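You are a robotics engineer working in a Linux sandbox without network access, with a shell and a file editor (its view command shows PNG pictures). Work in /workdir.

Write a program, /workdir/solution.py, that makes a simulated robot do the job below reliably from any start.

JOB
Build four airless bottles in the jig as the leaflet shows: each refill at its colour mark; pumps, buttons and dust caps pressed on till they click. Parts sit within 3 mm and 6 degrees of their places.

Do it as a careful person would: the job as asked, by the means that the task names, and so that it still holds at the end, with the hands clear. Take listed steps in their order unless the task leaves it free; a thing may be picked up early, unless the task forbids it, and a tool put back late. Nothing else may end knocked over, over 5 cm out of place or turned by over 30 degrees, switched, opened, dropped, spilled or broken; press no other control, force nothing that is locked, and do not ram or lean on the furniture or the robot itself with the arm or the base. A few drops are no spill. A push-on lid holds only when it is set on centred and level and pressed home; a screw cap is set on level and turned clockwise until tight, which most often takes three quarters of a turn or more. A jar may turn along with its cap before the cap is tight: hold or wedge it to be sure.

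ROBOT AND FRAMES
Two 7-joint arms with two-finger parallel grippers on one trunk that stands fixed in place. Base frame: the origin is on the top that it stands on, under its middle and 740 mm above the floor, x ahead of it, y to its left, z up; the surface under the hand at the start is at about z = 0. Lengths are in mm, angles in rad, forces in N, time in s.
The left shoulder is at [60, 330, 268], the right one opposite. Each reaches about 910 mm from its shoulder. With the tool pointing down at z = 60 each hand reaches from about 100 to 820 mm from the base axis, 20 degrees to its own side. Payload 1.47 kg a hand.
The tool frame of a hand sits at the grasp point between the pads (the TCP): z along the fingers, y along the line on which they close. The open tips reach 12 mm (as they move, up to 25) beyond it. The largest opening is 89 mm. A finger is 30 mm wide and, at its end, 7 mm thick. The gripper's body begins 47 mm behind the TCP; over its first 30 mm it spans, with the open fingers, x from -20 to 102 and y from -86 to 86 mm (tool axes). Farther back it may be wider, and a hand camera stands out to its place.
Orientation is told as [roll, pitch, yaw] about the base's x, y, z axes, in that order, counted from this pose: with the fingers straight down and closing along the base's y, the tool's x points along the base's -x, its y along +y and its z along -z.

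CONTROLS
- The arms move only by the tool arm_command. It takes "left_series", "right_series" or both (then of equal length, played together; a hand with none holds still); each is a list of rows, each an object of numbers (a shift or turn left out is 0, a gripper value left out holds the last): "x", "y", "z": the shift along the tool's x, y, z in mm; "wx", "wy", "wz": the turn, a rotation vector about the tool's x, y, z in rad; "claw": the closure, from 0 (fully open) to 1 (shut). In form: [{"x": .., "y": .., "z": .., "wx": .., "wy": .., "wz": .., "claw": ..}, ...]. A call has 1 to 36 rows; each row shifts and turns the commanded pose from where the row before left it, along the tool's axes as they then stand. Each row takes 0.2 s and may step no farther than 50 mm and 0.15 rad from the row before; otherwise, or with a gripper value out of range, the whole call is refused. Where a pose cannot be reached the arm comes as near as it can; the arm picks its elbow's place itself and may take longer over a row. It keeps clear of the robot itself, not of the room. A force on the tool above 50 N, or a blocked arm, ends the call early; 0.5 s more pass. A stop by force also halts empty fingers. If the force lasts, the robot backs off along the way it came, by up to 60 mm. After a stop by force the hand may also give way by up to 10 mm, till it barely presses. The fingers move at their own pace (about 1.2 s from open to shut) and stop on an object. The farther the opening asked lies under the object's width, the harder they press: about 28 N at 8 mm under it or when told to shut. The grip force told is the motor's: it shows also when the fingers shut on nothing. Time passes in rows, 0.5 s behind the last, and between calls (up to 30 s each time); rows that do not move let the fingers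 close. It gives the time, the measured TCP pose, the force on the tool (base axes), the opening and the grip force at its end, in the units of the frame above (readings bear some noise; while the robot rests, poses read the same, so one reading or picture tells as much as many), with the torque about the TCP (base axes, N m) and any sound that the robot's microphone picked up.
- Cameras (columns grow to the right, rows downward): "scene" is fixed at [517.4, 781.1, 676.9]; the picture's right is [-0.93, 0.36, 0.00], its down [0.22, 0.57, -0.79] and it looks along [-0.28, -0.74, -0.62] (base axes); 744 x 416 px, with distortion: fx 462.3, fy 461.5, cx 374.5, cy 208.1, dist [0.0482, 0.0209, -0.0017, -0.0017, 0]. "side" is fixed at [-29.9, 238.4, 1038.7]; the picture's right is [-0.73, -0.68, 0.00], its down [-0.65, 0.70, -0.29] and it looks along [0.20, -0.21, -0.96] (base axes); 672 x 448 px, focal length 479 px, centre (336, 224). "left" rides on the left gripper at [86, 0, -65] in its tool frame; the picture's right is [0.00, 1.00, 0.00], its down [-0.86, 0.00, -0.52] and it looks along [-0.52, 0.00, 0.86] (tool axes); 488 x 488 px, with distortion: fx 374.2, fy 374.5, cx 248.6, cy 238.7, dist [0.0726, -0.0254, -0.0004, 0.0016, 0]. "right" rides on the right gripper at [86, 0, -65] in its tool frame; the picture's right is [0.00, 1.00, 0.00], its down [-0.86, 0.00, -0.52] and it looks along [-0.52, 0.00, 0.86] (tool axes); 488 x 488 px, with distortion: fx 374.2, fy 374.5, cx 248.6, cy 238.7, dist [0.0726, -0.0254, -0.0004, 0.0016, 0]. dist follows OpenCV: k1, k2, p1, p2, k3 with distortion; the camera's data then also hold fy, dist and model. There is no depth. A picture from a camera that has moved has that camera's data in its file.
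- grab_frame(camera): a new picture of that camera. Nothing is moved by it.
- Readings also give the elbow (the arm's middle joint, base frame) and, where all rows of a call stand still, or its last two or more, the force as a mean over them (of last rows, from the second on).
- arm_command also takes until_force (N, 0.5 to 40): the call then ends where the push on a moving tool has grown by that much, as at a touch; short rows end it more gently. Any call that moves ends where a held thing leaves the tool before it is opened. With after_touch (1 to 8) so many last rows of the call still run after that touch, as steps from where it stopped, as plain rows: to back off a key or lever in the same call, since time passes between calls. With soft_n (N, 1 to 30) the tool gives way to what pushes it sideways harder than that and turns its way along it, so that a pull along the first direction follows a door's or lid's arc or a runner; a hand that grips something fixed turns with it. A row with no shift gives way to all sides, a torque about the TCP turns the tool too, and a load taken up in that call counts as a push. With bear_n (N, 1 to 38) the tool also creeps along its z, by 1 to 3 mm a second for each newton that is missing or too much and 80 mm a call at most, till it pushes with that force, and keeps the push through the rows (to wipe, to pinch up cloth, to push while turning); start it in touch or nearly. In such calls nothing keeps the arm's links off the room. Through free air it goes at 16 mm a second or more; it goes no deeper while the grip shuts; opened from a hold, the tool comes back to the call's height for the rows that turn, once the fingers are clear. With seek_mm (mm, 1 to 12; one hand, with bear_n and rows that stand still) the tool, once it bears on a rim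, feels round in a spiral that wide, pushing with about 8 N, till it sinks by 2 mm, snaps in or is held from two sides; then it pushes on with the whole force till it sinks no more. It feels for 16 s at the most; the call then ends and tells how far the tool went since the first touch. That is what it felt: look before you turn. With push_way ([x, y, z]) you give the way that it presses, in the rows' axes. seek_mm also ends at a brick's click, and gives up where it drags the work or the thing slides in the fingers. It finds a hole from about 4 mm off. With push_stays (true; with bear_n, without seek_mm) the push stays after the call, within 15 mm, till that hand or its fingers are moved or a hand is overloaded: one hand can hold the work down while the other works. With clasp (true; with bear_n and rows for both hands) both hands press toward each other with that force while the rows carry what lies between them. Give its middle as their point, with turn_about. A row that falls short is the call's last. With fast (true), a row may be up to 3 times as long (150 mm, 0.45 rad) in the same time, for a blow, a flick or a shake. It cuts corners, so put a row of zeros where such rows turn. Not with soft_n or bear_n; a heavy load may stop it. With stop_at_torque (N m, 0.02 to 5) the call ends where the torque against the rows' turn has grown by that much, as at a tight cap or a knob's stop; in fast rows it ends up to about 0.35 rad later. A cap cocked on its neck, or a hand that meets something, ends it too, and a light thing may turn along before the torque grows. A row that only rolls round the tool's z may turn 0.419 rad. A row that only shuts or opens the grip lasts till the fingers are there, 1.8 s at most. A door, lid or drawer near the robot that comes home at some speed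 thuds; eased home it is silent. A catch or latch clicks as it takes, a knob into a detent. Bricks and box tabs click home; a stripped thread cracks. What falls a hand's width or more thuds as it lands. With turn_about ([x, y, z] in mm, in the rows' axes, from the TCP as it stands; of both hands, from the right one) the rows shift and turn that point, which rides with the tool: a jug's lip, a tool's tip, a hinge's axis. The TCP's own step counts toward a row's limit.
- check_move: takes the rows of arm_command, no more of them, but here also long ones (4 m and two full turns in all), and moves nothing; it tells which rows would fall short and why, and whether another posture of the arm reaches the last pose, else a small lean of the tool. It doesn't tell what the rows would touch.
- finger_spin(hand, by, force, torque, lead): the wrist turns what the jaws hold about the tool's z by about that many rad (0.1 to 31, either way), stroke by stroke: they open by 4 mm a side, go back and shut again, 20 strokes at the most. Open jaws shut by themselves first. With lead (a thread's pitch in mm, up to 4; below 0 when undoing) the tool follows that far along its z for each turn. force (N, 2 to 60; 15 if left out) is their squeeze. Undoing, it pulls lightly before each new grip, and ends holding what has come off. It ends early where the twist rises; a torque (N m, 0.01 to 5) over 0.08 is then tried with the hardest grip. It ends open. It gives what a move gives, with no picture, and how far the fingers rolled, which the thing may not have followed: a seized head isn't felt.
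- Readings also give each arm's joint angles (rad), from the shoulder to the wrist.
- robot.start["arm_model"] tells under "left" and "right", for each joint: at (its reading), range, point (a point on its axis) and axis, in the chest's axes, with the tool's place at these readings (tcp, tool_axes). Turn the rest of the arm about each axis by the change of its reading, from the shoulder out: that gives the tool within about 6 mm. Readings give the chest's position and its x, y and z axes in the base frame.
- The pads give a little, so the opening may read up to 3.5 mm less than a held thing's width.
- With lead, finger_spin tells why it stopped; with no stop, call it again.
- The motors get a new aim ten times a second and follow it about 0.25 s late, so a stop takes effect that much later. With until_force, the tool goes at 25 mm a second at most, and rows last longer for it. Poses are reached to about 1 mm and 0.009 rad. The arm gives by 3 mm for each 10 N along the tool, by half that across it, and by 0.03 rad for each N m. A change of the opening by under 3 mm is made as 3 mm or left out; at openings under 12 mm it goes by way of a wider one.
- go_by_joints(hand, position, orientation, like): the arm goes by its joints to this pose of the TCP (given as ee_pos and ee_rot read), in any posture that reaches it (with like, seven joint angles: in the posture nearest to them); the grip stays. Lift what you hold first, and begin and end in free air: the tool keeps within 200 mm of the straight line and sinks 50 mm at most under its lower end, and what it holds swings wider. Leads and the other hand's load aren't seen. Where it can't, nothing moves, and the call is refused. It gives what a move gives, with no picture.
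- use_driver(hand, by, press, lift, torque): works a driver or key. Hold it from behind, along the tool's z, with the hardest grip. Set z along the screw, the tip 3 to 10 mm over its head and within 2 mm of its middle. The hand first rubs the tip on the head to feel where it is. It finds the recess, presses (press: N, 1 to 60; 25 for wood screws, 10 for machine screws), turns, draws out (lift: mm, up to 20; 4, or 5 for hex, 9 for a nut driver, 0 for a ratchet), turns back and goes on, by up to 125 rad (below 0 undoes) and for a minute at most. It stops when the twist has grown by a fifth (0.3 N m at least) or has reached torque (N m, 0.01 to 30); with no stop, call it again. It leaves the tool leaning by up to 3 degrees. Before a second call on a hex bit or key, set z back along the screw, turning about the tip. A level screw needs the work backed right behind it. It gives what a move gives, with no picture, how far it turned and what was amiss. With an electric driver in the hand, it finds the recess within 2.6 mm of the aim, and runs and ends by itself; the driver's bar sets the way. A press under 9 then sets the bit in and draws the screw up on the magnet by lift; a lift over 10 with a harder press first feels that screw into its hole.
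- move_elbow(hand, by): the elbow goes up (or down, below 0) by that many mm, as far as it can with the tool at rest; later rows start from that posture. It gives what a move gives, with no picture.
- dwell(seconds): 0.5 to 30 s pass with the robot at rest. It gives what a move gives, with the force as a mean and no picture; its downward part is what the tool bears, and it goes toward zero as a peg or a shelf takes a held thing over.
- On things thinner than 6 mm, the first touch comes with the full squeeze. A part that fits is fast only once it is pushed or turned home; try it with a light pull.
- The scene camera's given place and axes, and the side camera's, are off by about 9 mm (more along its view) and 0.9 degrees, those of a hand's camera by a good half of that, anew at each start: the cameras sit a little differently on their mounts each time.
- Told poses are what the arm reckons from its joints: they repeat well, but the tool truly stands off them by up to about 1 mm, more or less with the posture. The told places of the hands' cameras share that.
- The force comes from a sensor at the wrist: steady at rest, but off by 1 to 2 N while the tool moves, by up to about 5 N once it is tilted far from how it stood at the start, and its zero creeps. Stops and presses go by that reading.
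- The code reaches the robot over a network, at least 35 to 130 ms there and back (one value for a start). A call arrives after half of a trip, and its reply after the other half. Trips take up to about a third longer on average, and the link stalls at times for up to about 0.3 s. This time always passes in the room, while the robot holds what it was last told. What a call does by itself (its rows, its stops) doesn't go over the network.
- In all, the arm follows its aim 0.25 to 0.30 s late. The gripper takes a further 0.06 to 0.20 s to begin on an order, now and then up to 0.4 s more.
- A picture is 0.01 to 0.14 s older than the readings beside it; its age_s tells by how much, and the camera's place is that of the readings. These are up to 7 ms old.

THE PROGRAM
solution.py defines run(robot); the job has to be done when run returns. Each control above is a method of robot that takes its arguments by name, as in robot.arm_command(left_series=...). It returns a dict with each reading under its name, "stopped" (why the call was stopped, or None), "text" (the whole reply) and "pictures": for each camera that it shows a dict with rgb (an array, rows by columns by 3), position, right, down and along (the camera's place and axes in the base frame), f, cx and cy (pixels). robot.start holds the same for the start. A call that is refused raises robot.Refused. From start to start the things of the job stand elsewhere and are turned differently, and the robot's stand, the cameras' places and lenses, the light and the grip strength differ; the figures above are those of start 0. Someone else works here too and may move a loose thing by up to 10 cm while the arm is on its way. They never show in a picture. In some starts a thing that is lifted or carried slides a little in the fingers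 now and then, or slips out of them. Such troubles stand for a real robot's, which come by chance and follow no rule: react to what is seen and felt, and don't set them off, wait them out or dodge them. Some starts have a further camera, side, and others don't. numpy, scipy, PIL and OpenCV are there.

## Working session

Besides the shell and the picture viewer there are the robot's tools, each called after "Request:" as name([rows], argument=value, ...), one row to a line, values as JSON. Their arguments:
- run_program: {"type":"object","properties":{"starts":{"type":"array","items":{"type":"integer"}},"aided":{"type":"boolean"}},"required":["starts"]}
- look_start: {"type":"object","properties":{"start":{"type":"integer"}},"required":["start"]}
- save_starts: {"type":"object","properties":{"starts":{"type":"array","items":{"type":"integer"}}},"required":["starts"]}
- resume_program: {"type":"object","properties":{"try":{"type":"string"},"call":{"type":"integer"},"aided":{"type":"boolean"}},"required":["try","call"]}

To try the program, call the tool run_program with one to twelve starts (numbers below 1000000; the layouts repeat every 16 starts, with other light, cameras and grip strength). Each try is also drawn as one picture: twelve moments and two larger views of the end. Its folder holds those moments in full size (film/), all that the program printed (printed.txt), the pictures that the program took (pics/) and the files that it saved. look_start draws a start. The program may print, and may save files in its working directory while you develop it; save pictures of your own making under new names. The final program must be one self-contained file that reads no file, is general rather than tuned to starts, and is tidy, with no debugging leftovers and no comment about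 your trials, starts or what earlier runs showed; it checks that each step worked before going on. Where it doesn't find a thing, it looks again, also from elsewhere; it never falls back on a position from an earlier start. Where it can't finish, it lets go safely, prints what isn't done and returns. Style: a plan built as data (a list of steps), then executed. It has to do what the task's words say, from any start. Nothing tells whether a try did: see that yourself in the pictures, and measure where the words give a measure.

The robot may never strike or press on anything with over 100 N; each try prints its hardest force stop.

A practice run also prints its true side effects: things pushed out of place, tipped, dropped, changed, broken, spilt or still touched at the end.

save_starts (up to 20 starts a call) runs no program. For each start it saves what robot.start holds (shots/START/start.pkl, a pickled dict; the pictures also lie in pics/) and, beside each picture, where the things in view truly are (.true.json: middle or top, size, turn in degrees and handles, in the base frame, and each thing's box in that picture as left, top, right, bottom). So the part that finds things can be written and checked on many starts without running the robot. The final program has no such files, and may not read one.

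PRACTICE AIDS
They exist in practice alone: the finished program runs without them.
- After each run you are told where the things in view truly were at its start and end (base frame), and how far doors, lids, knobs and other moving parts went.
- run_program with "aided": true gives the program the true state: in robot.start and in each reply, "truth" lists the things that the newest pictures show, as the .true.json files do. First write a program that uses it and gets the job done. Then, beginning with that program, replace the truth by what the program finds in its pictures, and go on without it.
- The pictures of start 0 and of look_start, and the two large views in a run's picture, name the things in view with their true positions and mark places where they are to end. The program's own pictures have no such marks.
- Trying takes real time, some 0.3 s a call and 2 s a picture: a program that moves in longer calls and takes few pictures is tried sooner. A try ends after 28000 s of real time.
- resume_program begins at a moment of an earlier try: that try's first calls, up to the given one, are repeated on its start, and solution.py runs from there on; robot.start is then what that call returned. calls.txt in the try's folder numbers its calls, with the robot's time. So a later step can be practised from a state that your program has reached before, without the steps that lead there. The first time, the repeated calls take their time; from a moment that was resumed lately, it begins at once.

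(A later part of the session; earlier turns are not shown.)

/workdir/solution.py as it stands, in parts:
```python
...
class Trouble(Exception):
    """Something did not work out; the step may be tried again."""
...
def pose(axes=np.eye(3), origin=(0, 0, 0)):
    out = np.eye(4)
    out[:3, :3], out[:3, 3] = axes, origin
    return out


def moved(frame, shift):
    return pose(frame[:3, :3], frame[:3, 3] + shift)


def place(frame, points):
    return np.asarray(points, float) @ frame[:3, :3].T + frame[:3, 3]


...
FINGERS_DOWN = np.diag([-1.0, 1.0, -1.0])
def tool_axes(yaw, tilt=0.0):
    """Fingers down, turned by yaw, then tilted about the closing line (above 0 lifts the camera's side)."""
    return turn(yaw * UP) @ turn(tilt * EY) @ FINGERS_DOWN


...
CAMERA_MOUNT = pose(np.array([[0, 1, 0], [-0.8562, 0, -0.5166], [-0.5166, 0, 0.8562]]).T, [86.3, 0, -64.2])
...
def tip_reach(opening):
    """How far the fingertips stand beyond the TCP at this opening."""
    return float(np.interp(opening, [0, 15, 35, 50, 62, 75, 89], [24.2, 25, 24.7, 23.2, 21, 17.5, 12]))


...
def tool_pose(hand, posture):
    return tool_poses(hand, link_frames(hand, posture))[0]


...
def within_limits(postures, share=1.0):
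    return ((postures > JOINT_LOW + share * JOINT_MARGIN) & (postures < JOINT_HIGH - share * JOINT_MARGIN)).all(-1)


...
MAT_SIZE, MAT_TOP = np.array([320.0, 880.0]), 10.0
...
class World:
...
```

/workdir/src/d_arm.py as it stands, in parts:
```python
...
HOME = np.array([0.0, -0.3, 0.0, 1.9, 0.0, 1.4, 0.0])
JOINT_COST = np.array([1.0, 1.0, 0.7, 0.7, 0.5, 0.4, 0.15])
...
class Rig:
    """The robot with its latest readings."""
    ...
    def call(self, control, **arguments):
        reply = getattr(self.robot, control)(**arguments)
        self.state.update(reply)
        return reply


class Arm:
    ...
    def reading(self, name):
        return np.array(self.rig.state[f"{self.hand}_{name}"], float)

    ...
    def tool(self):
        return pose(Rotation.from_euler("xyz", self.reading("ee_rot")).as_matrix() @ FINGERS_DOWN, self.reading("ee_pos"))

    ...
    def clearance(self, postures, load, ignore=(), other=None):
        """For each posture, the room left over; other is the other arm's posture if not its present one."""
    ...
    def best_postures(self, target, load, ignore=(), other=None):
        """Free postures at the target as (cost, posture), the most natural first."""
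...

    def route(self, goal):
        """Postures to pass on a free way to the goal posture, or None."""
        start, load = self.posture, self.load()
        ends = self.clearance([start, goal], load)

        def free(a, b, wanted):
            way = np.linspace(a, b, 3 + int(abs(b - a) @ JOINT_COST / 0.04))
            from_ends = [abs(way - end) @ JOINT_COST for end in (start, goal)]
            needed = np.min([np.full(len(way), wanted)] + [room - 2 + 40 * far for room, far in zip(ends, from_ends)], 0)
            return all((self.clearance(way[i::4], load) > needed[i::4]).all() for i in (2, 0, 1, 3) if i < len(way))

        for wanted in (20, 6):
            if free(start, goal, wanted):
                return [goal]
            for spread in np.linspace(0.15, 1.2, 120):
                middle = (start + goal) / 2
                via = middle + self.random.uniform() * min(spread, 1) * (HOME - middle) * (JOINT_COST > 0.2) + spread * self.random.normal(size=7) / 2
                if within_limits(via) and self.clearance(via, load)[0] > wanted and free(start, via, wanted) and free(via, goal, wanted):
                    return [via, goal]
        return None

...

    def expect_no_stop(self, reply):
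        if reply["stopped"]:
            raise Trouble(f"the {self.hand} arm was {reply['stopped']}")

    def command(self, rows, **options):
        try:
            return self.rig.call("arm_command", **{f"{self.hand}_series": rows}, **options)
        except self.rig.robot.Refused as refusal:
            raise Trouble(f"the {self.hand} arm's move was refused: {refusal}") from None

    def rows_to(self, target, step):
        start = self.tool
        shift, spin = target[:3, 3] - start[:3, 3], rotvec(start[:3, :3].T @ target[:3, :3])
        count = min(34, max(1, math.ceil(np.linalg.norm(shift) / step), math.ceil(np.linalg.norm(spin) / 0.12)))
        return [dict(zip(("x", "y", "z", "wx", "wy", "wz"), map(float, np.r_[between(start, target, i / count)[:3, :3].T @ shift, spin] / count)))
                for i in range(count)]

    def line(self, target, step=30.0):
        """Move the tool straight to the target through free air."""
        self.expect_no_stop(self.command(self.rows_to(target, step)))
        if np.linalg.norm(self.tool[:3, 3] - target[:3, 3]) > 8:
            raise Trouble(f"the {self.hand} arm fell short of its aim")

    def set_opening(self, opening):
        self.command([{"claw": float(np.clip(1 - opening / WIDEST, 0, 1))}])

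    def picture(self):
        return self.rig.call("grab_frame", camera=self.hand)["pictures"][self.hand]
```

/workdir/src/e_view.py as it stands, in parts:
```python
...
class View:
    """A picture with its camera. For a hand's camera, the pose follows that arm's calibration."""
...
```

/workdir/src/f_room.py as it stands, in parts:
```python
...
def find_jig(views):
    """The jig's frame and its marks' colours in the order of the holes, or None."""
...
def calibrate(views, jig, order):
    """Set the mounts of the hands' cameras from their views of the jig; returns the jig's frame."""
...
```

View /workdir/start0/pics/000_scene.png

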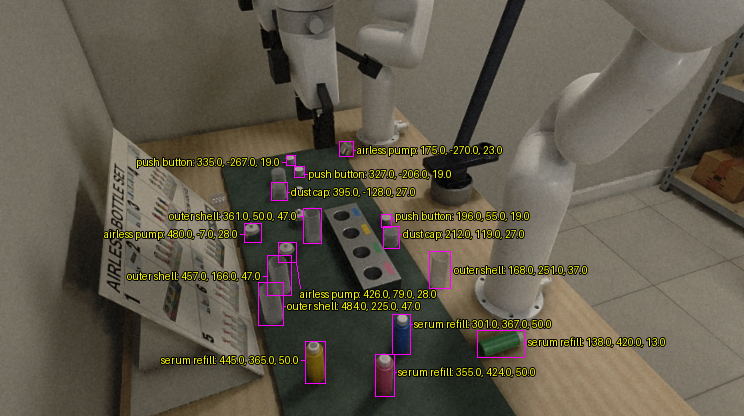

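```bash
cd /workdir && python3 - <<'E'
import re
s=open('src/d_arm.py').read()
a=s.index('    def route(self, goal):'); b=s.index('    def expect_no_stop')
new='''    def route(self, goal, effort=300):
        """Postures to pass on a free way to the goal posture, or None."""
        start, load = self.posture, self.load()
        ends = self.clearance([start, goal], load)

        def free(a, b, wanted):
            way = np.linspace(a, b, 3 + int(abs(b - a) @ JOINT_COST / 0.035))
            from_ends = [abs(way - end) @ JOINT_COST for end in (start, goal)]
            needed = np.min([np.full(len(way), wanted)] + [room - 1.5 + 40 * far for room, far in zip(ends, from_ends)], 0)
            return all((self.clearance(way[i::4], load) > needed[i::4]).all() for i in (2, 0, 1, 3) if i < len(way))

        def shortened(path, wanted):
            last = max(i for i in range(1, len(path)) if i == 1 or free(path[0], path[i], wanted))
            return [path[last]] + (shortened(path[last:], wanted) if last < len(path) - 1 else [])

        def nearest(tree, posture):
            return min(tree, key=lambda path: abs(path[-1] - posture) @ JOINT_COST)

        for wanted, rounds in ((18, effort // 5), (6, effort)):
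            if free(start, goal, wanted):
                return [goal]
            trees = [[start]], [[goal]]
            for i in range(rounds):
                middle = start + self.random.uniform() * (goal - start)
                aim = middle + self.random.uniform() * (HOME - middle) * (JOINT_COST > 0.2) + min(0.15 + i / 80, 1) * self.random.normal(size=7)
                path = nearest(trees[i % 2], aim)
                via = path[-1] + (aim - path[-1]) * min(1, self.random.uniform(0.3, 1.5) / (abs(aim - path[-1]) @ JOINT_COST))
                if within_limits(via) and free(path[-1], via, wanted):
                    trees[i % 2].append(path + [via])
                    facing = nearest(trees[1 - i % 2], via)
                    if free(via, facing[-1], wanted):
                        whole = path + [via] + facing[::-1]
                        return shortened(whole[::-1] if i % 2 else whole, wanted)
        return None

    def go(self, goal, route=None):
        """Go by the joints to a posture, in legs short enough to keep to the checked way."""
        route = route or self.route(goal)
        if route is None:
            raise Trouble(f"the {self.hand} arm finds no free way")
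        for corner in route:
            start = self.posture
            for leg in np.linspace(start, corner, 2 + int((abs(corner - start) * JOINT_COST ** 0.5).max() / 0.7))[1:]:
                target = tool_pose(self.hand, leg)
                try:
                    reply = self.rig.call("go_by_joints", hand=self.hand, position=target[:3, 3].tolist(), like=leg.tolist(),
                                          orientation=Rotation.from_matrix(target[:3, :3] @ FINGERS_DOWN).as_euler("xyz").tolist())
                except self.rig.robot.Refused as refusal:
                    raise Trouble(f"the {self.hand} arm's move was refused: {refusal}") from None
                self.expect_no_stop(reply)

    def reach(self, targets):
        """Go to the most natural of these tool poses."""
        options = sorted((option for target in targets for option in self.best_postures(target, self.load())[:2]), key=lambda o: o[0])
        for _, posture in options[:4]:
            route = self.route(posture)
            if route is not None:
                return self.go(posture, route)
        raise Trouble(f"the {self.hand} arm can't reach its aim")

'''
open('src/d_arm.py','w').write(s[:a]+new+s[b:])
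E
cat > work/exp1.py <<'E'
import pickle
exec_src=None
def proj0(p,X):
    R=np.array([p['right'],p['down'],p['along']],float); Y=(np.asarray(X,float)-p['position'])@R.T
    x=Y[...,0]/Y[...,2]; y=Y[...,1]/Y[...,2]
    k1,k2,p1,p2,k3=p.get('dist',[0]*5); r2=x*x+y*y; g=1+k1*r2+k2*r2*r2+k3*r2**3
    uv=np.stack([p['f']*x*g+p['cx'],p.get('fy',p['f'])*y*g+p['cy']],-1); uv[(Y[...,2]<1)|(r2>1.3)]=-1000
    return uv
def mat0(p):
    X,Y=np.meshgrid(np.arange(700,0,-2.),np.arange(700,-700,-2.),indexing='ij'); uv=proj0(p,np.stack([X,Y,0*X+10],-1)).astype(np.float32)
    o=cv2.GaussianBlur(cv2.remap(p['rgb'],uv[...,0],uv[...,1],cv2.INTER_LINEAR),(0,0),1.5).astype(float)+4
    l=np.log(o); a=l[...,1]-l[...,0]; b=l[...,1]-l[...,2]
    core=(slice(130,250),slice(220,480)); v=o[core].mean(-1); d=(v<np.percentile(v,50))&(v>6)
    a0,b0=np.median(a[core][d]),np.median(b[core][d])
    m=(a>a0-0.1)&(abs(b-b0)<0.15)&(o.mean(-1)<2.2*np.median(v))&(o.mean(-1)>6)
    m=cv2.morphologyEx(m.astype(np.uint8),cv2.MORPH_OPEN,np.ones((7,7)))
    ys=np.where(m.sum(0)>25)[0]; xs=np.where(m.sum(1)>40)[0]
    return np.array([700-2*xs[-1],700-2*ys[-1]],float)
def eye_poses(target,dist,pitch,yaws):
    out=[]
    for yaw in yaws:
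        T=pose(tool_axes(yaw,pitch)); C=T@CAMERA_MOUNT
        out.append(moved(T,target-dist*C[:3,2]-C[:3,3]))
    return out
E
cat > work/exp1b.py <<'E'
def run(robot):
    np.set_printoptions(suppress=True,precision=1,linewidth=170)
    lo=mat0(robot.start['pictures']['scene']); W=World(lo,lo+MAT_SIZE); rig=Rig(robot,W); log=[]; out=open('out.txt','w')
    def P(*x): print(*x,file=out,flush=True)
    def pic(tag,a):
        p=a.picture(); log.append((tag,a.hand,{k:v for k,v in rig.state.items() if k not in('pictures','text')},p)); return View(p,a)
    def park(a):
        y=W.mat_low[1]+40 if a.hand=='right' else W.mat_high[1]-40
        a.reach([pose(tool_axes(yaw),[330,np.clip(abs(y),400,480)*np.sign(y),480]) for yaw in np.arange(-3,3.2,.5)])
    def show(tag,a,r):
        P(tag,'tcp',a.tool[:3,3],'tip',round(a.tool[2,3]-tip_reach(a.opening),1),'F',a.reading('ft_force'),'w',a.opening,'stop',r['stopped'],{k:v for k,v in r.items() if k not in KEYS})
    KEYS=set(robot.start)|{'stopped','text','truth'}
    V=[]
    for h in ('right','left'):
        a=rig.arms[h]; park(a.other)
        J=np.array([lo[0]+100,lo[1]+440,36])
        for yaw in (0,1.57,3.14,-1.57):
            try: a.reach(eye_poses(J,270,0.1,[yaw-.3,yaw,yaw+.3])); V.append(pic('jig',a))
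            except Trouble as e: P('TROUBLE',e)
    J,order=find_jig(V); J=calibrate(V,J,order); W.jig=J; P(J,order)
    hole=place(J,[0,SLOTS[3],0])
    a=rig.arms['left']; b=rig.arms['right']
    def side(tag):
        b.reach(eye_poses(np.r_[hole[:2],95],200,-0.75,[1.57+3.14,1.3+3.14,1.9+3.14])) if not hasattr(b,'there') else None
        b.there=1; pic(tag,b)
    def pick(xy,ztip,w):
        a.reach([pose(tool_axes(y),[*xy,220]) for y in (0,)]); a.set_opening(w+24)
        a.line(pose(tool_axes(0),[*xy,ztip+tip_reach(w)])); a.set_opening(w-9); show('grip',a,rig.state)
        a.line(pose(tool_axes(0),[*xy,230])); a.line(pose(tool_axes(0),[*hole[:2],230]))
    def insert(name,z0,z1,press):
        a.line(pose(tool_axes(0),[*hole[:2],z0+tip_reach(a.opening)])); pic(name+'_hover',a); side(name+'_hover_side')
        r=a.command(a.rows_to(pose(tool_axes(0),[*hole[:2],z1+tip_reach(a.opening)]),2),until_force=4); show(name+' touch',a,r); P(r['text'][:600] if name=='shell' else '')
        side(name+'_touch_side')
        for i in range(press):
            r=a.command([{'z':1.0},{},{}]); show(name+' step',a,r)
            if a.reading('ft_force')[2]>36: break
        side(name+'_pressed_side')
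        a.set_opening(a.opening+16); show('open',a,rig.state); a.line(pose(tool_axes(0),[*hole[:2],230])); pic(name+'_done',a); side(name+'_done_side')
        P([ (t['name'],t['centre'],t['tilt'],t['foot_top_z']) for t in rig.state.get('truth',[]) if np.hypot(*(t['centre'][:2]-hole[:2]))<20])
    try:
        pick((385,272),62,32); insert('shell',100,55,2)
        pick((343,393),68,26); insert('refill',158,88.5,0)
        pick((380,164),14,32); insert('pump',112,80,20)
        pick((284,-115),15,23); insert('button',140,100,20)
        pick((364,-228),26,32); insert('cap',160,100,20)
    except Trouble as e: P('TROUBLE',e)
    pickle.dump((lo,log),open('log.pkl','wb'))
E
cat src/[a-x]_*.py work/exp1.py work/exp1b.py > solution.py
```

```text
(no output)
```

Request:
run_program(starts=[4], aided=true)

```text
start 4: the program ran to its end; ended at 56 s after 34 calls; force stops 0; side effects: airless shell is still touched; picture: runs/008_start4/film.png
truly, at the start (base frame, mm): outer shell middle [207.0, 111.0, 47.0], turned 131.0 degrees; serum refill middle [406.0, 364.0, 50.0], turned -146.0 degrees; outer shell middle [431.0, 97.0, 47.0], turned -60.0 degrees; serum refill middle [229.0, 441.0, 50.0], turned -34.0 degrees; outer shell middle [385.0, 272.0, 47.0], turned 118.0 degrees; serum refill middle [497.0, 395.0, 50.0], turned 38.0 degrees; outer shell middle [271.0, 306.0, 47.0], turned 168.0 degrees; serum refill middle [343.0, 393.0, 50.0], turned 44.0 degrees; airless pump middle [207.0, -228.0, 28.0], turned 22.0 degrees; push button middle [208.0, -61.0, 19.0], turned -55.0 degrees; dust cap middle [217.0, -299.0, 27.0], turned 116.0 degrees; airless pump middle [453.0, 175.0, 28.0], turned -157.0 degrees; push button middle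 [363.0, -282.0, 19.0], turned -179.0 degrees; dust cap middle [364.0, -228.0, 27.0], turned 28.0 degrees; airless pump middle [380.0, 164.0, 28.0], turned 7.0 degrees; push button middle [284.0, -115.0, 19.0], turned -33.0 degrees
truly, at the end (base frame, mm): outer shell middle [207.0, 111.0, 47.0], turned 131.0 degrees; serum refill middle [406.0, 364.0, 50.0], turned -146.0 degrees; outer shell middle [431.0, 97.0, 47.0], turned -60.0 degrees; serum refill middle [229.0, 441.0, 50.0], turned -34.0 degrees; outer shell middle [291.0, 214.0, 85.0], turned 118.0 degrees; serum refill middle [497.0, 395.0, 50.0], turned 38.0 degrees; outer shell middle [271.0, 306.0, 47.0], turned 168.0 degrees; serum refill middle [343.0, 393.0, 50.0], turned 44.0 degrees; airless pump middle [207.0, -228.0, 28.0], turned 22.0 degrees; push button middle [208.0, -61.0, 19.0], turned -55.0 degrees; dust cap middle [217.0, -299.0, 27.0], turned 116.0 degrees; airless pump middle [453.0, 175.0, 28.0], turned -157.0 degrees; push button middle [363.0, -282.0, 19.0], turned -179.0 degrees; dust cap middle [364.0, -228.0, 27.0], turned 28.0 degrees; airless pump middle [380.0, 164.0, 28.0], turned 7.0 degrees; push button middle [284.0, -115.0, 19.0], turned -33.0 degrees
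```

```bash
cd /workdir && cat runs/008_start4/out.txt; tail -12 runs/008_start4/calls.txt | cut -c1-220
```

```text
[[  1.   -0.    0.  290. ]
 [  0.    1.    0.  120.4]
 [  0.    0.    1.   36.2]
 [  0.    0.    0.    1. ]] ['blue', 'yellow', 'green', 'pink']
grip tcp [384.  272.4  87.1] tip 62.4 F [-0.2  0.   0. ] w 31.9 stop None {'taken': '', 'left_mean force': [-0.03, 0.07, 0.22], 'right_mean force': [-0.05, 0.09, -0.04], "left joints allow a turn about the tool's z of": [0.873, -6.109]}
TROUBLE the right arm can't reach its aim
23 38.4 s go_by_joints
24 38.5 s grab_frame
25 41.5 s go_by_joints
26 44.1 s go_by_joints
27 46.7 s go_by_joints
28 48.2 s arm_command
29 49.8 s arm_command
30 51.3 s arm_command
31 53.0 s arm_command
32 54.4 s arm_command
33 55.9 s arm_command
34 56.0 s grab_frame
```

View /workdir/runs/008_start4/film.png

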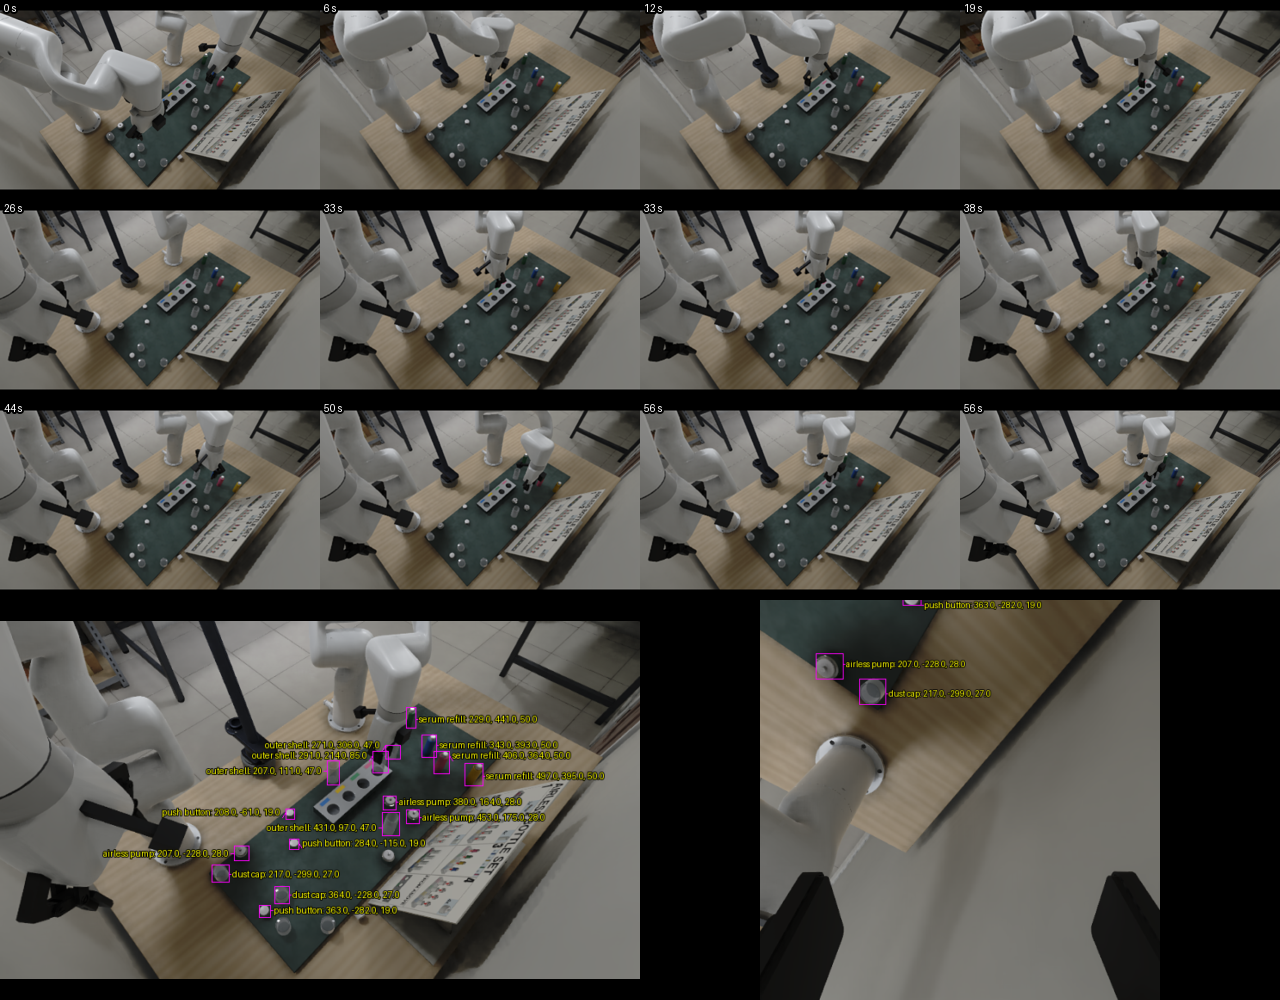

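```bash
cd /workdir && python3 - <<'E'
s=open('work/exp1b.py').read()
s=s.replace("b.reach(eye_poses(np.r_[hole[:2],95],200,-0.75,[1.57+3.14,1.3+3.14,1.9+3.14])) if not hasattr(b,'there') else None",
"b.reach(eye_poses(np.r_[hole[:2],95],250,-0.6,np.arange(-2.6,-0.5,0.2))+eye_poses(np.r_[hole[:2],95],290,-0.5,np.arange(-2.6,-0.5,0.2))) if not hasattr(b,'there') else None")
open('work/exp1b.py','w').write(s)
E
cat src/[a-x]_*.py work/exp1.py work/exp1b.py > solution.py
```

```text
(no output)
```

Request:
run_program(starts=[4], aided=true)

```text
start 4: the program ran to its end; ended at 55 s after 34 calls; force stops 0; side effects: airless shell is still touched; picture: runs/009_start4/film.png
truly, at the start (base frame, mm): outer shell middle [207.0, 111.0, 47.0], turned 131.0 degrees; serum refill middle [406.0, 364.0, 50.0], turned -146.0 degrees; outer shell middle [431.0, 97.0, 47.0], turned -60.0 degrees; serum refill middle [229.0, 441.0, 50.0], turned -34.0 degrees; outer shell middle [385.0, 272.0, 47.0], turned 118.0 degrees; serum refill middle [497.0, 395.0, 50.0], turned 38.0 degrees; outer shell middle [271.0, 306.0, 47.0], turned 168.0 degrees; serum refill middle [343.0, 393.0, 50.0], turned 44.0 degrees; airless pump middle [207.0, -228.0, 28.0], turned 22.0 degrees; push button middle [208.0, -61.0, 19.0], turned -55.0 degrees; dust cap middle [217.0, -299.0, 27.0], turned 116.0 degrees; airless pump middle [453.0, 175.0, 28.0], turned -157.0 degrees; push button middle [363.0, -282.0, 19.0], turned -179.0 degrees; dust cap middle [364.0, -228.0, 27.0], turned 28.0 degrees; airless pump middle [380.0, 164.0, 28.0], turned 7.0 degrees; push button middle [284.0, -115.0, 19.0], turned -33.0 degrees
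truly, at the end (base frame, mm): outer shell middle [207.0, 111.0, 47.0], turned 131.0 degrees; serum refill middle [406.0, 364.0, 50.0], turned -146.0 degrees; outer shell middle [431.0, 97.0, 47.0], turned -60.0 degrees; serum refill middle [229.0, 441.0, 50.0], turned -34.0 degrees; outer shell middle [290.0, 215.0, 85.0], turned 117.0 degrees; serum refill middle [497.0, 395.0, 50.0], turned 38.0 degrees; outer shell middle [271.0, 306.0, 47.0], turned 168.0 degrees; serum refill middle [343.0, 393.0, 50.0], turned 44.0 degrees; airless pump middle [207.0, -228.0, 28.0], turned 22.0 degrees; push button middle [208.0, -61.0, 19.0], turned -55.0 degrees; dust cap middle [217.0, -299.0, 27.0], turned 116.0 degrees; airless pump middle [453.0, 175.0, 28.0], turned -157.0 degrees; push button middle [363.0, -282.0, 19.0], turned -179.0 degrees; dust cap middle [364.0, -228.0, 27.0], turned 28.0 degrees; airless pump middle [380.0, 164.0, 28.0], turned 7.0 degrees; push button middle [284.0, -115.0, 19.0], turned -33.0 degrees
```

```bash
cd /workdir && sed -e "s/'taken': '', //; s/'right_mean force[^]]*\], //; s/\"left joints allow[^]]*\]//" runs/009_start4/out.txt | cut -c1-250
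```

```text
[[  1.   -0.    0.  289.9]
 [  0.    1.    0.  120.4]
 [  0.    0.    1.   36.2]
 [  0.    0.    0.    1. ]] ['blue', 'yellow', 'green', 'pink']
grip tcp [384.3 271.5  86.7] tip 62.0 F [0.  0.  0.3] w 31.9 stop None {'left_mean force': [0.12, 0.04, 0.14], }
TROUBLE the right arm can't reach its aim
```

```bash
cd /workdir && sed -i 's/np.arange(-2.6,-0.5,0.2)/np.arange(0.6,2.6,0.2)/g' work/exp1b.py && cat src/[a-x]_*.py work/exp1.py work/exp1b.py > solution.py
```

```text
(no output)
```

Request:
run_program(starts=[4], aided=true)

```text
start 4: the program ran to its end; ended at 100 s after 65 calls; force stops 0; side effects: none; picture: runs/010_start4/film.png
truly, at the start (base frame, mm): outer shell middle [207.0, 111.0, 47.0], turned 131.0 degrees; serum refill middle [406.0, 364.0, 50.0], turned -146.0 degrees; outer shell middle [431.0, 97.0, 47.0], turned -60.0 degrees; serum refill middle [229.0, 441.0, 50.0], turned -34.0 degrees; outer shell middle [385.0, 272.0, 47.0], turned 118.0 degrees; serum refill middle [497.0, 395.0, 50.0], turned 38.0 degrees; outer shell middle [271.0, 306.0, 47.0], turned 168.0 degrees; serum refill middle [343.0, 393.0, 50.0], turned 44.0 degrees; airless pump middle [207.0, -228.0, 28.0], turned 22.0 degrees; push button middle [208.0, -61.0, 19.0], turned -55.0 degrees; dust cap middle [217.0, -299.0, 27.0], turned 116.0 degrees; airless pump middle [453.0, 175.0, 28.0], turned -157.0 degrees; push button middle [363.0, -282.0, 19.0], turned -179.0 degrees; dust cap middle [364.0, -228.0, 27.0], turned 28.0 degrees; airless pump middle [380.0, 164.0, 28.0], turned 7.0 degrees; push button middle [284.0, -115.0, 19.0], turned -33.0 degrees
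truly, at the end (base frame, mm): outer shell middle [207.0, 111.0, 47.0], turned 131.0 degrees; serum refill middle [406.0, 364.0, 50.0], turned -146.0 degrees; outer shell middle [431.0, 97.0, 47.0], turned -60.0 degrees; serum refill middle [229.0, 441.0, 50.0], turned -34.0 degrees; outer shell middle [290.0, 213.0, 53.0], turned 120.0 degrees; serum refill middle [497.0, 395.0, 50.0], turned 38.0 degrees; outer shell middle [271.0, 306.0, 47.0], turned 168.0 degrees; serum refill middle [290.0, 213.0, 60.0], turned 44.0 degrees; airless pump middle [207.0, -228.0, 28.0], turned 22.0 degrees; push button middle [208.0, -61.0, 19.0], turned -55.0 degrees; dust cap middle [217.0, -299.0, 27.0], turned 116.0 degrees; airless pump middle [453.0, 175.0, 28.0], turned -157.0 degrees; push button middle [363.0, -282.0, 19.0], turned -179.0 degrees; dust cap middle [364.0, -228.0, 27.0], turned 28.0 degrees; airless pump middle [380.0, 164.0, 28.0], turned 7.0 degrees; push button middle [284.0, -115.0, 19.0], turned -33.0 degrees
```

```bash
cd /workdir && sed -e "s/'taken': '', //; s/'right_mean force[^]]*\], //; s/\"left joints allow[^]]*\]//" runs/010_start4/out.txt | cut -c1-250
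```

```text
[[  1.   -0.    0.  290. ]
 [  0.    1.    0.  120.4]
 [  0.    0.    1.   36.2]
 [  0.    0.    0.    1. ]] ['blue', 'yellow', 'green', 'pink']
grip tcp [384.3 271.6  86.6] tip 61.9 F [-0.1  0.2  0.3] w 31.9 stop None {'left_mean force': [-0.14, 0.12, 0.28], }
shell touch tcp [289.4 213.8 102.1] tip 77.4 F [ 0.8 -1.6 -0.3] w 31.9 stop stopped in row 14 (left hand): the force on the tool changed by as much as was asked; the commanded pose now lies on the row's line, as far along as the tool got {, 'stopped 
t: 63.9
left_ee_pos: [289.4, 213.8, 102.1]
left_ee_rot: [-0.004, -0.004, 0.002]
left_ft_force: [0.8, -1.6, -0.3]
left_torque: [-0.12, -0.05, -0.01]
left_grip_width: 31.9
left_gripper_force: 22.8
left_joint angles: [0.698, -0.578, -0.272, 2.941, -0.211, 0.768, -2.519]
left_elbow: [-21.0, 417.1, 541.0]
right_ee_pos: [396.0, 117.2, 225.8]
right_ee_rot: [-0.002, -0.499, 2.402]
right_ft_force: [-0.1, 0.2, 0.0]
right_torque: [0.01, -0.02, 0.02]
right_grip_width: 88.8
right_gripper_force: 0.0
right_joint angles: [0.541, 0.33, 0.23, 1.693, 0.456, 1.201, 1.318]
right_elbow: [177.0, -246.0, 529.0]
left 
shell step tcp [289.3 213.9 101.5] tip 76.8 F [ 1.2 -2.2  0.7] w 31.9 stop None {'left_mean force': [1.09, -2.19, 0.55], }
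shell step tcp [289.1 213.8 100.1] tip 75.4 F [ 0.5 -1.   0.1] w 31.9 stop None {'left_mean force': [0.64, -1.26, 0.02], }
open tcp [289.2 214.7  99.9] tip 76.5 F [0.  0.2 0.4] w 48.3 stop None {'left_mean force': [0.08, -0.14, 0.09], , 'stopped in row 14 (left hand)': "the force on the tool changed by as much as was asked; the commanded pose now lies on the row's line, 
[('outer shell', [290.0, 213.0, 53.0], 0, [16.0, 90.0])]
grip tcp [342.7 393.6  92.8] tip 68.0 F [0.  0.2 0.5] w 25.6 stop None {'left_mean force': [-0.14, 0.07, 0.38], , 'stopped in row 14 (left hand)': "the force on the tool changed by as much as was asked; the commanded pose now lies on the row's line, 
refill touch tcp [290.3 214.4 114.9] tip 90.1 F [0.  0.3 1.6] w 25.6 stop None {}

open tcp [290.3 214.6 114.8] tip 90.8 F [0.  0.3 0.4] w 41.6 stop None {'left_mean force': [-0.04, 0.15, 0.63], , 'stopped in row 14 (left hand)': "the force on the tool changed by as much as was asked; the commanded pose now lies on the row's line, 
[('outer shell', [290.0, 213.0, 53.0], 0, [16.0, 90.0]), ('serum refill', [290.0, 213.0, 60.0], 0, [20.0, 100.0])]
TROUBLE the left arm can't reach its aim
```

```bash
cd /workdir && python3 - <<'E'
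s=open('work/exp1b.py').read()
s=s.replace("        a.reach([pose(tool_axes(y),[*xy,220])","        if hasattr(b,'there'): del b.there; park(b)\n        a.reach([pose(tool_axes(y),[*xy,220])")
s=s.replace("{k:v for k,v in r.items() if k not in KEYS})","[l for l in r['text'].split('\\n') if not l.startswith(('left_','right','t:','chest','left j','stopped','taken'))],'T',a.reading('torque')*100)").replace("r['stopped'],[","(r['stopped'] or '')[:50],[")
s=s.replace("; P(r['text'][:600] if name=='shell' else '')","").replace("SLOTS[3]","92.6")
s=s.replace("insert('shell',100,55,2)","insert('shell',100,55,0)").replace("insert('refill',158,88.5,0)","insert('refill',158,91,0)").replace("pick((380,164),14,32); insert('pump',112,80,20)","pick((380,164),15,32); insert('pump',115,85,20)")
open('work/exp1b.py','w').write(s)
E
cat src/[a-x]_*.py work/exp1.py work/exp1b.py > solution.py
```

```text
(no output)
```

Request:
run_program(starts=[4], aided=true)

```text
start 4: the program ran to its end; ended at 161 s after 108 calls; force stops 0; side effects: none; picture: runs/011_start4/film.png
truly, at the start (base frame, mm): outer shell middle [207.0, 111.0, 47.0], turned 131.0 degrees; serum refill middle [406.0, 364.0, 50.0], turned -146.0 degrees; outer shell middle [431.0, 97.0, 47.0], turned -60.0 degrees; serum refill middle [229.0, 441.0, 50.0], turned -34.0 degrees; outer shell middle [385.0, 272.0, 47.0], turned 118.0 degrees; serum refill middle [497.0, 395.0, 50.0], turned 38.0 degrees; outer shell middle [271.0, 306.0, 47.0], turned 168.0 degrees; serum refill middle [343.0, 393.0, 50.0], turned 44.0 degrees; airless pump middle [207.0, -228.0, 28.0], turned 22.0 degrees; push button middle [208.0, -61.0, 19.0], turned -55.0 degrees; dust cap middle [217.0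, -299.0, 27.0], turned 116.0 degrees; airless pump middle [453.0, 175.0, 28.0], turned -157.0 degrees; push button middle [363.0, -282.0, 19.0], turned -179.0 degrees; dust cap middle [364.0, -228.0, 27.0], turned 28.0 degrees; airless pump middle [380.0, 164.0, 28.0], turned 7.0 degrees; push button middle [284.0, -115.0, 19.0], turned -33.0 degrees
truly, at the end (base frame, mm): outer shell middle [207.0, 111.0, 47.0], turned 131.0 degrees; serum refill middle [406.0, 364.0, 50.0], turned -146.0 degrees; outer shell middle [431.0, 97.0, 47.0], turned -60.0 degrees; serum refill middle [229.0, 441.0, 50.0], turned -34.0 degrees; outer shell middle [290.0, 213.0, 53.0], turned 120.0 degrees; serum refill middle [497.0, 395.0, 50.0], turned 38.0 degrees; outer shell middle [271.0, 306.0, 47.0], turned 168.0 degrees; serum refill middle [290.0, 213.0, 60.0], turned 43.0 degrees; airless pump middle [207.0, -228.0, 28.0], turned 22.0 degrees; push button middle [208.0, -61.0, 19.0], turned -55.0 degrees; dust cap middle [217.0, -299.0, 27.0], turned 116.0 degrees; airless pump middle [453.0, 175.0, 28.0], turned -157.0 degrees; push button middle [363.0, -282.0, 19.0], turned -179.0 degrees; dust cap middle [364.0, -228.0, 27.0], turned 28.0 degrees; airless pump middle [290.0, 213.0, 108.0], turned 5.0 degrees; push button middle [284.0, -115.0, 19.0], turned -33.0 degrees
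```

```bash
cd /workdir && tail -n +6 runs/011_start4/out.txt | cut -c1-250
```

```text
shell touch tcp [290.  213.2 112. ] tip 87.3 F [ 0.3  0.8 -0.1] w 31.9 stop stopped in row 9 (left hand): the force on the too [] T [-3.  1. -1.]
open tcp [290.  213.2 111.9] tip 88.5 F [0.2 0.2 0.1] w 48.3 stop  [] T [-2.  2. -1.]
[('outer shell', [290.0, 213.0, 53.0], 0, [16.0, 90.0])]
grip tcp [342.9 392.9  93.3] tip 68.5 F [-0.1  0.1  0.3] w 25.6 stop  [] T [0. 0. 0.]
refill touch tcp [290.5 213.4 115.5] tip 90.7 F [0.1 0.  0.1] w 25.6 stop  [] T [-1.  3.  0.]
open tcp [290.5 213.5 115.6] tip 91.6 F [-0.2  0.1  0.5] w 41.6 stop  [] T [-1. -3.  0.]
[('outer shell', [290.0, 213.0, 53.0], 0, [16.0, 90.0]), ('serum refill', [290.0, 213.0, 60.0], 0, [20.0, 100.0])]
grip tcp [378.9 164.2  40.2] tip 15.5 F [-0.1  0.1  0.2] w 32.8 stop  [] T [-2. -1.  0.]
pump touch tcp [289.9 212.5 127.2] tip 102.5 F [-0.2  0.1  0.8] w 32.8 stop stopped in row 9 (left hand): the force on the too [] T [1. 0. 0.]
pump step tcp [289.9 212.5 127. ] tip 102.3 F [-0.1  0.2  2.6] w 32.8 stop  [] T [0. 5. 0.]
pump step tcp [289.7 212.8 125.6] tip 100.9 F [0.  0.3 0.1] w 32.8 stop  [] T [-6. -1.  0.]
pump step tcp [289.9 212.7 124.5] tip 99.8 F [0.1 0.  0.1] w 32.8 stop  [] T [0. 2. 0.]
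pump step tcp [289.9 213.  123.4] tip 98.7 F [0.  0.1 0.1] w 32.8 stop  [] T [-2.  0.  0.]
pump step tcp [289.7 212.8 122.6] tip 97.9 F [0.1 0.  0. ] w 32.8 stop  [] T [0. 2. 0.]
pump step tcp [289.4 213.  121.3] tip 96.6 F [-0.1  0.   0.2] w 32.8 stop  [] T [-1. -1. -1.]
pump step tcp [289.5 212.9 121. ] tip 96.3 F [-0.2  0.2  2.5] w 32.8 stop  [] T [-2.  0.  0.]
pump step tcp [289.9 212.7 120.9] tip 96.2 F [-1.   0.3  5. ] w 32.8 stop  [] T [2. 1. 0.]
pump step tcp [289.9 212.7 120.9] tip 96.2 F [-1.2  0.3  5. ] w 32.8 stop  [] T [ 3. -2.  0.]
pump step tcp [290.3 212.8 120.9] tip 96.2 F [-1.   0.2  6.8] w 32.8 stop  [] T [1. 4. 0.]
pump step tcp [290.5 212.3 120.7] tip 96.0 F [-1.4  1.3  9.4] w 32.8 stop  [] T [3. 6. 0.]
pump step tcp [291.3 212.4 120.8] tip 96.1 F [-2.5  1.1 11.6] w 32.8 stop  [] T [1. 9. 0.]
pump step tcp [290.5 212.5 119.8] tip 95.1 F [-2.6  1.7 11.9] w 32.8 stop  ['heard: snap'] T [12.  8.  1.]
pump step tcp [291.  212.5 119.8] tip 95.1 F [-3.9  1.8 14.3] w 32.8 stop  [] T [11. 16.  1.]
pump step tcp [291.3 212.1 119.9] tip 95.2 F [-3.9  3.6 16.9] w 32.8 stop  [] T [22. 17.  2.]
pump step tcp [291.2 212.1 119.9] tip 95.2 F [-3.5  3.3 18.2] w 32.8 stop  [] T [21. 17.  1.]
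pump step tcp [291.5 212.  119.9] tip 95.2 F [-3.9  3.8 20. ] w 32.8 stop  [] T [19. 15.  1.]
pump step tcp [292. 212. 120.] tip 95.3 F [-4.4  4.  22.6] w 32.8 stop  [] T [27. 15.  2.]
pump step tcp [292.8 211.7 119.9] tip 95.2 F [-4.5  4.6 24. ] w 32.8 stop  [] T [24. 15.  2.]
pump step tcp [293.7 211.4 120.1] tip 95.4 F [-4.6  3.8 26. ] w 32.8 stop  [] T [23. 13.  2.]
open tcp [293.1 211.9 120.1] tip 96.8 F [0.1 0.1 0.1] w 48.7 stop  [] T [-2.  2.  0.]
TROUBLE the left arm fell short of its aim
```

```bash
cd /workdir && python3 - <<'E'
s=open('work/exp1b.py').read()
s=s.replace("""        for i in range(press):
            r=a.command([{'z':1.0},{},{}]); show(name+' step',a,r)
            if a.reading('ft_force')[2]>36: break
""","""        n=0
        for i in range(press):
            r=a.command([{'z':1.0},{},{}]); show(name+' step',a,r); n+=1
            if a.reading('ft_force')[2]>25: break
        if n: show('back',a,a.command([{'z':-a.reading('ft_force')[2]/1.7},{},{}]))
""").replace("insert('pump',115,85,20)","insert('pump',115,85,14)").replace("insert('button',140,100,20)","insert('button',140,100,24)").replace("insert('cap',160,100,20)","insert('cap',160,100,24)")
s=s.replace("""    def show(tag,a,r):
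""","""    def show(tag,a,r):
        if 'step' in tag and a.reading('ft_force')[2]<0.7 and 'heard' not in r: return
""")
open('work/exp1b.py','w').write(s)
E
cat src/[a-x]_*.py work/exp1.py work/exp1b.py > solution.py
```

```text
(no output)
```

Request:
run_program(starts=[4], aided=true)

```text
start 4: the program ran to its end; ended at 263 s after 183 calls; force stops 0; side effects: none; picture: runs/012_start4/film.png
truly, at the start (base frame, mm): outer shell middle [207.0, 111.0, 47.0], turned 131.0 degrees; serum refill middle [406.0, 364.0, 50.0], turned -146.0 degrees; outer shell middle [431.0, 97.0, 47.0], turned -60.0 degrees; serum refill middle [229.0, 441.0, 50.0], turned -34.0 degrees; outer shell middle [385.0, 272.0, 47.0], turned 118.0 degrees; serum refill middle [497.0, 395.0, 50.0], turned 38.0 degrees; outer shell middle [271.0, 306.0, 47.0], turned 168.0 degrees; serum refill middle [343.0, 393.0, 50.0], turned 44.0 degrees; airless pump middle [207.0, -228.0, 28.0], turned 22.0 degrees; push button middle [208.0, -61.0, 19.0], turned -55.0 degrees; dust cap middle [217.0, -299.0, 27.0], turned 116.0 degrees; airless pump middle [453.0, 175.0, 28.0], turned -157.0 degrees; push button middle [363.0, -282.0, 19.0], turned -179.0 degrees; dust cap middle [364.0, -228.0, 27.0], turned 28.0 degrees; airless pump middle [380.0, 164.0, 28.0], turned 7.0 degrees; push button middle [284.0, -115.0, 19.0], turned -33.0 degrees
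truly, at the end (base frame, mm): outer shell middle [207.0, 111.0, 47.0], turned 131.0 degrees; serum refill middle [406.0, 364.0, 50.0], turned -146.0 degrees; outer shell middle [431.0, 97.0, 47.0], turned -60.0 degrees; serum refill middle [229.0, 441.0, 50.0], turned -34.0 degrees; outer shell middle [290.0, 213.0, 53.0], turned 119.0 degrees; serum refill middle [497.0, 395.0, 50.0], turned 38.0 degrees; outer shell middle [271.0, 306.0, 47.0], turned 168.0 degrees; serum refill middle [290.0, 213.0, 60.0], turned 47.0 degrees; airless pump middle [207.0, -228.0, 28.0], turned 22.0 degrees; push button middle [208.0, -61.0, 19.0], turned -55.0 degrees; dust cap middle [217.0, -299.0, 27.0], turned 116.0 degrees; airless pump middle [453.0, 175.0, 28.0], turned -157.0 degrees; push button middle [363.0, -282.0, 19.0], turned -179.0 degrees; dust cap middle [290.0, 213.0, 125.0], turned 29.0 degrees; airless pump middle [290.0, 213.0, 108.0], turned 8.0 degrees; push button middle [290.0, 213.0, 128.0], turned -31.0 degrees
```

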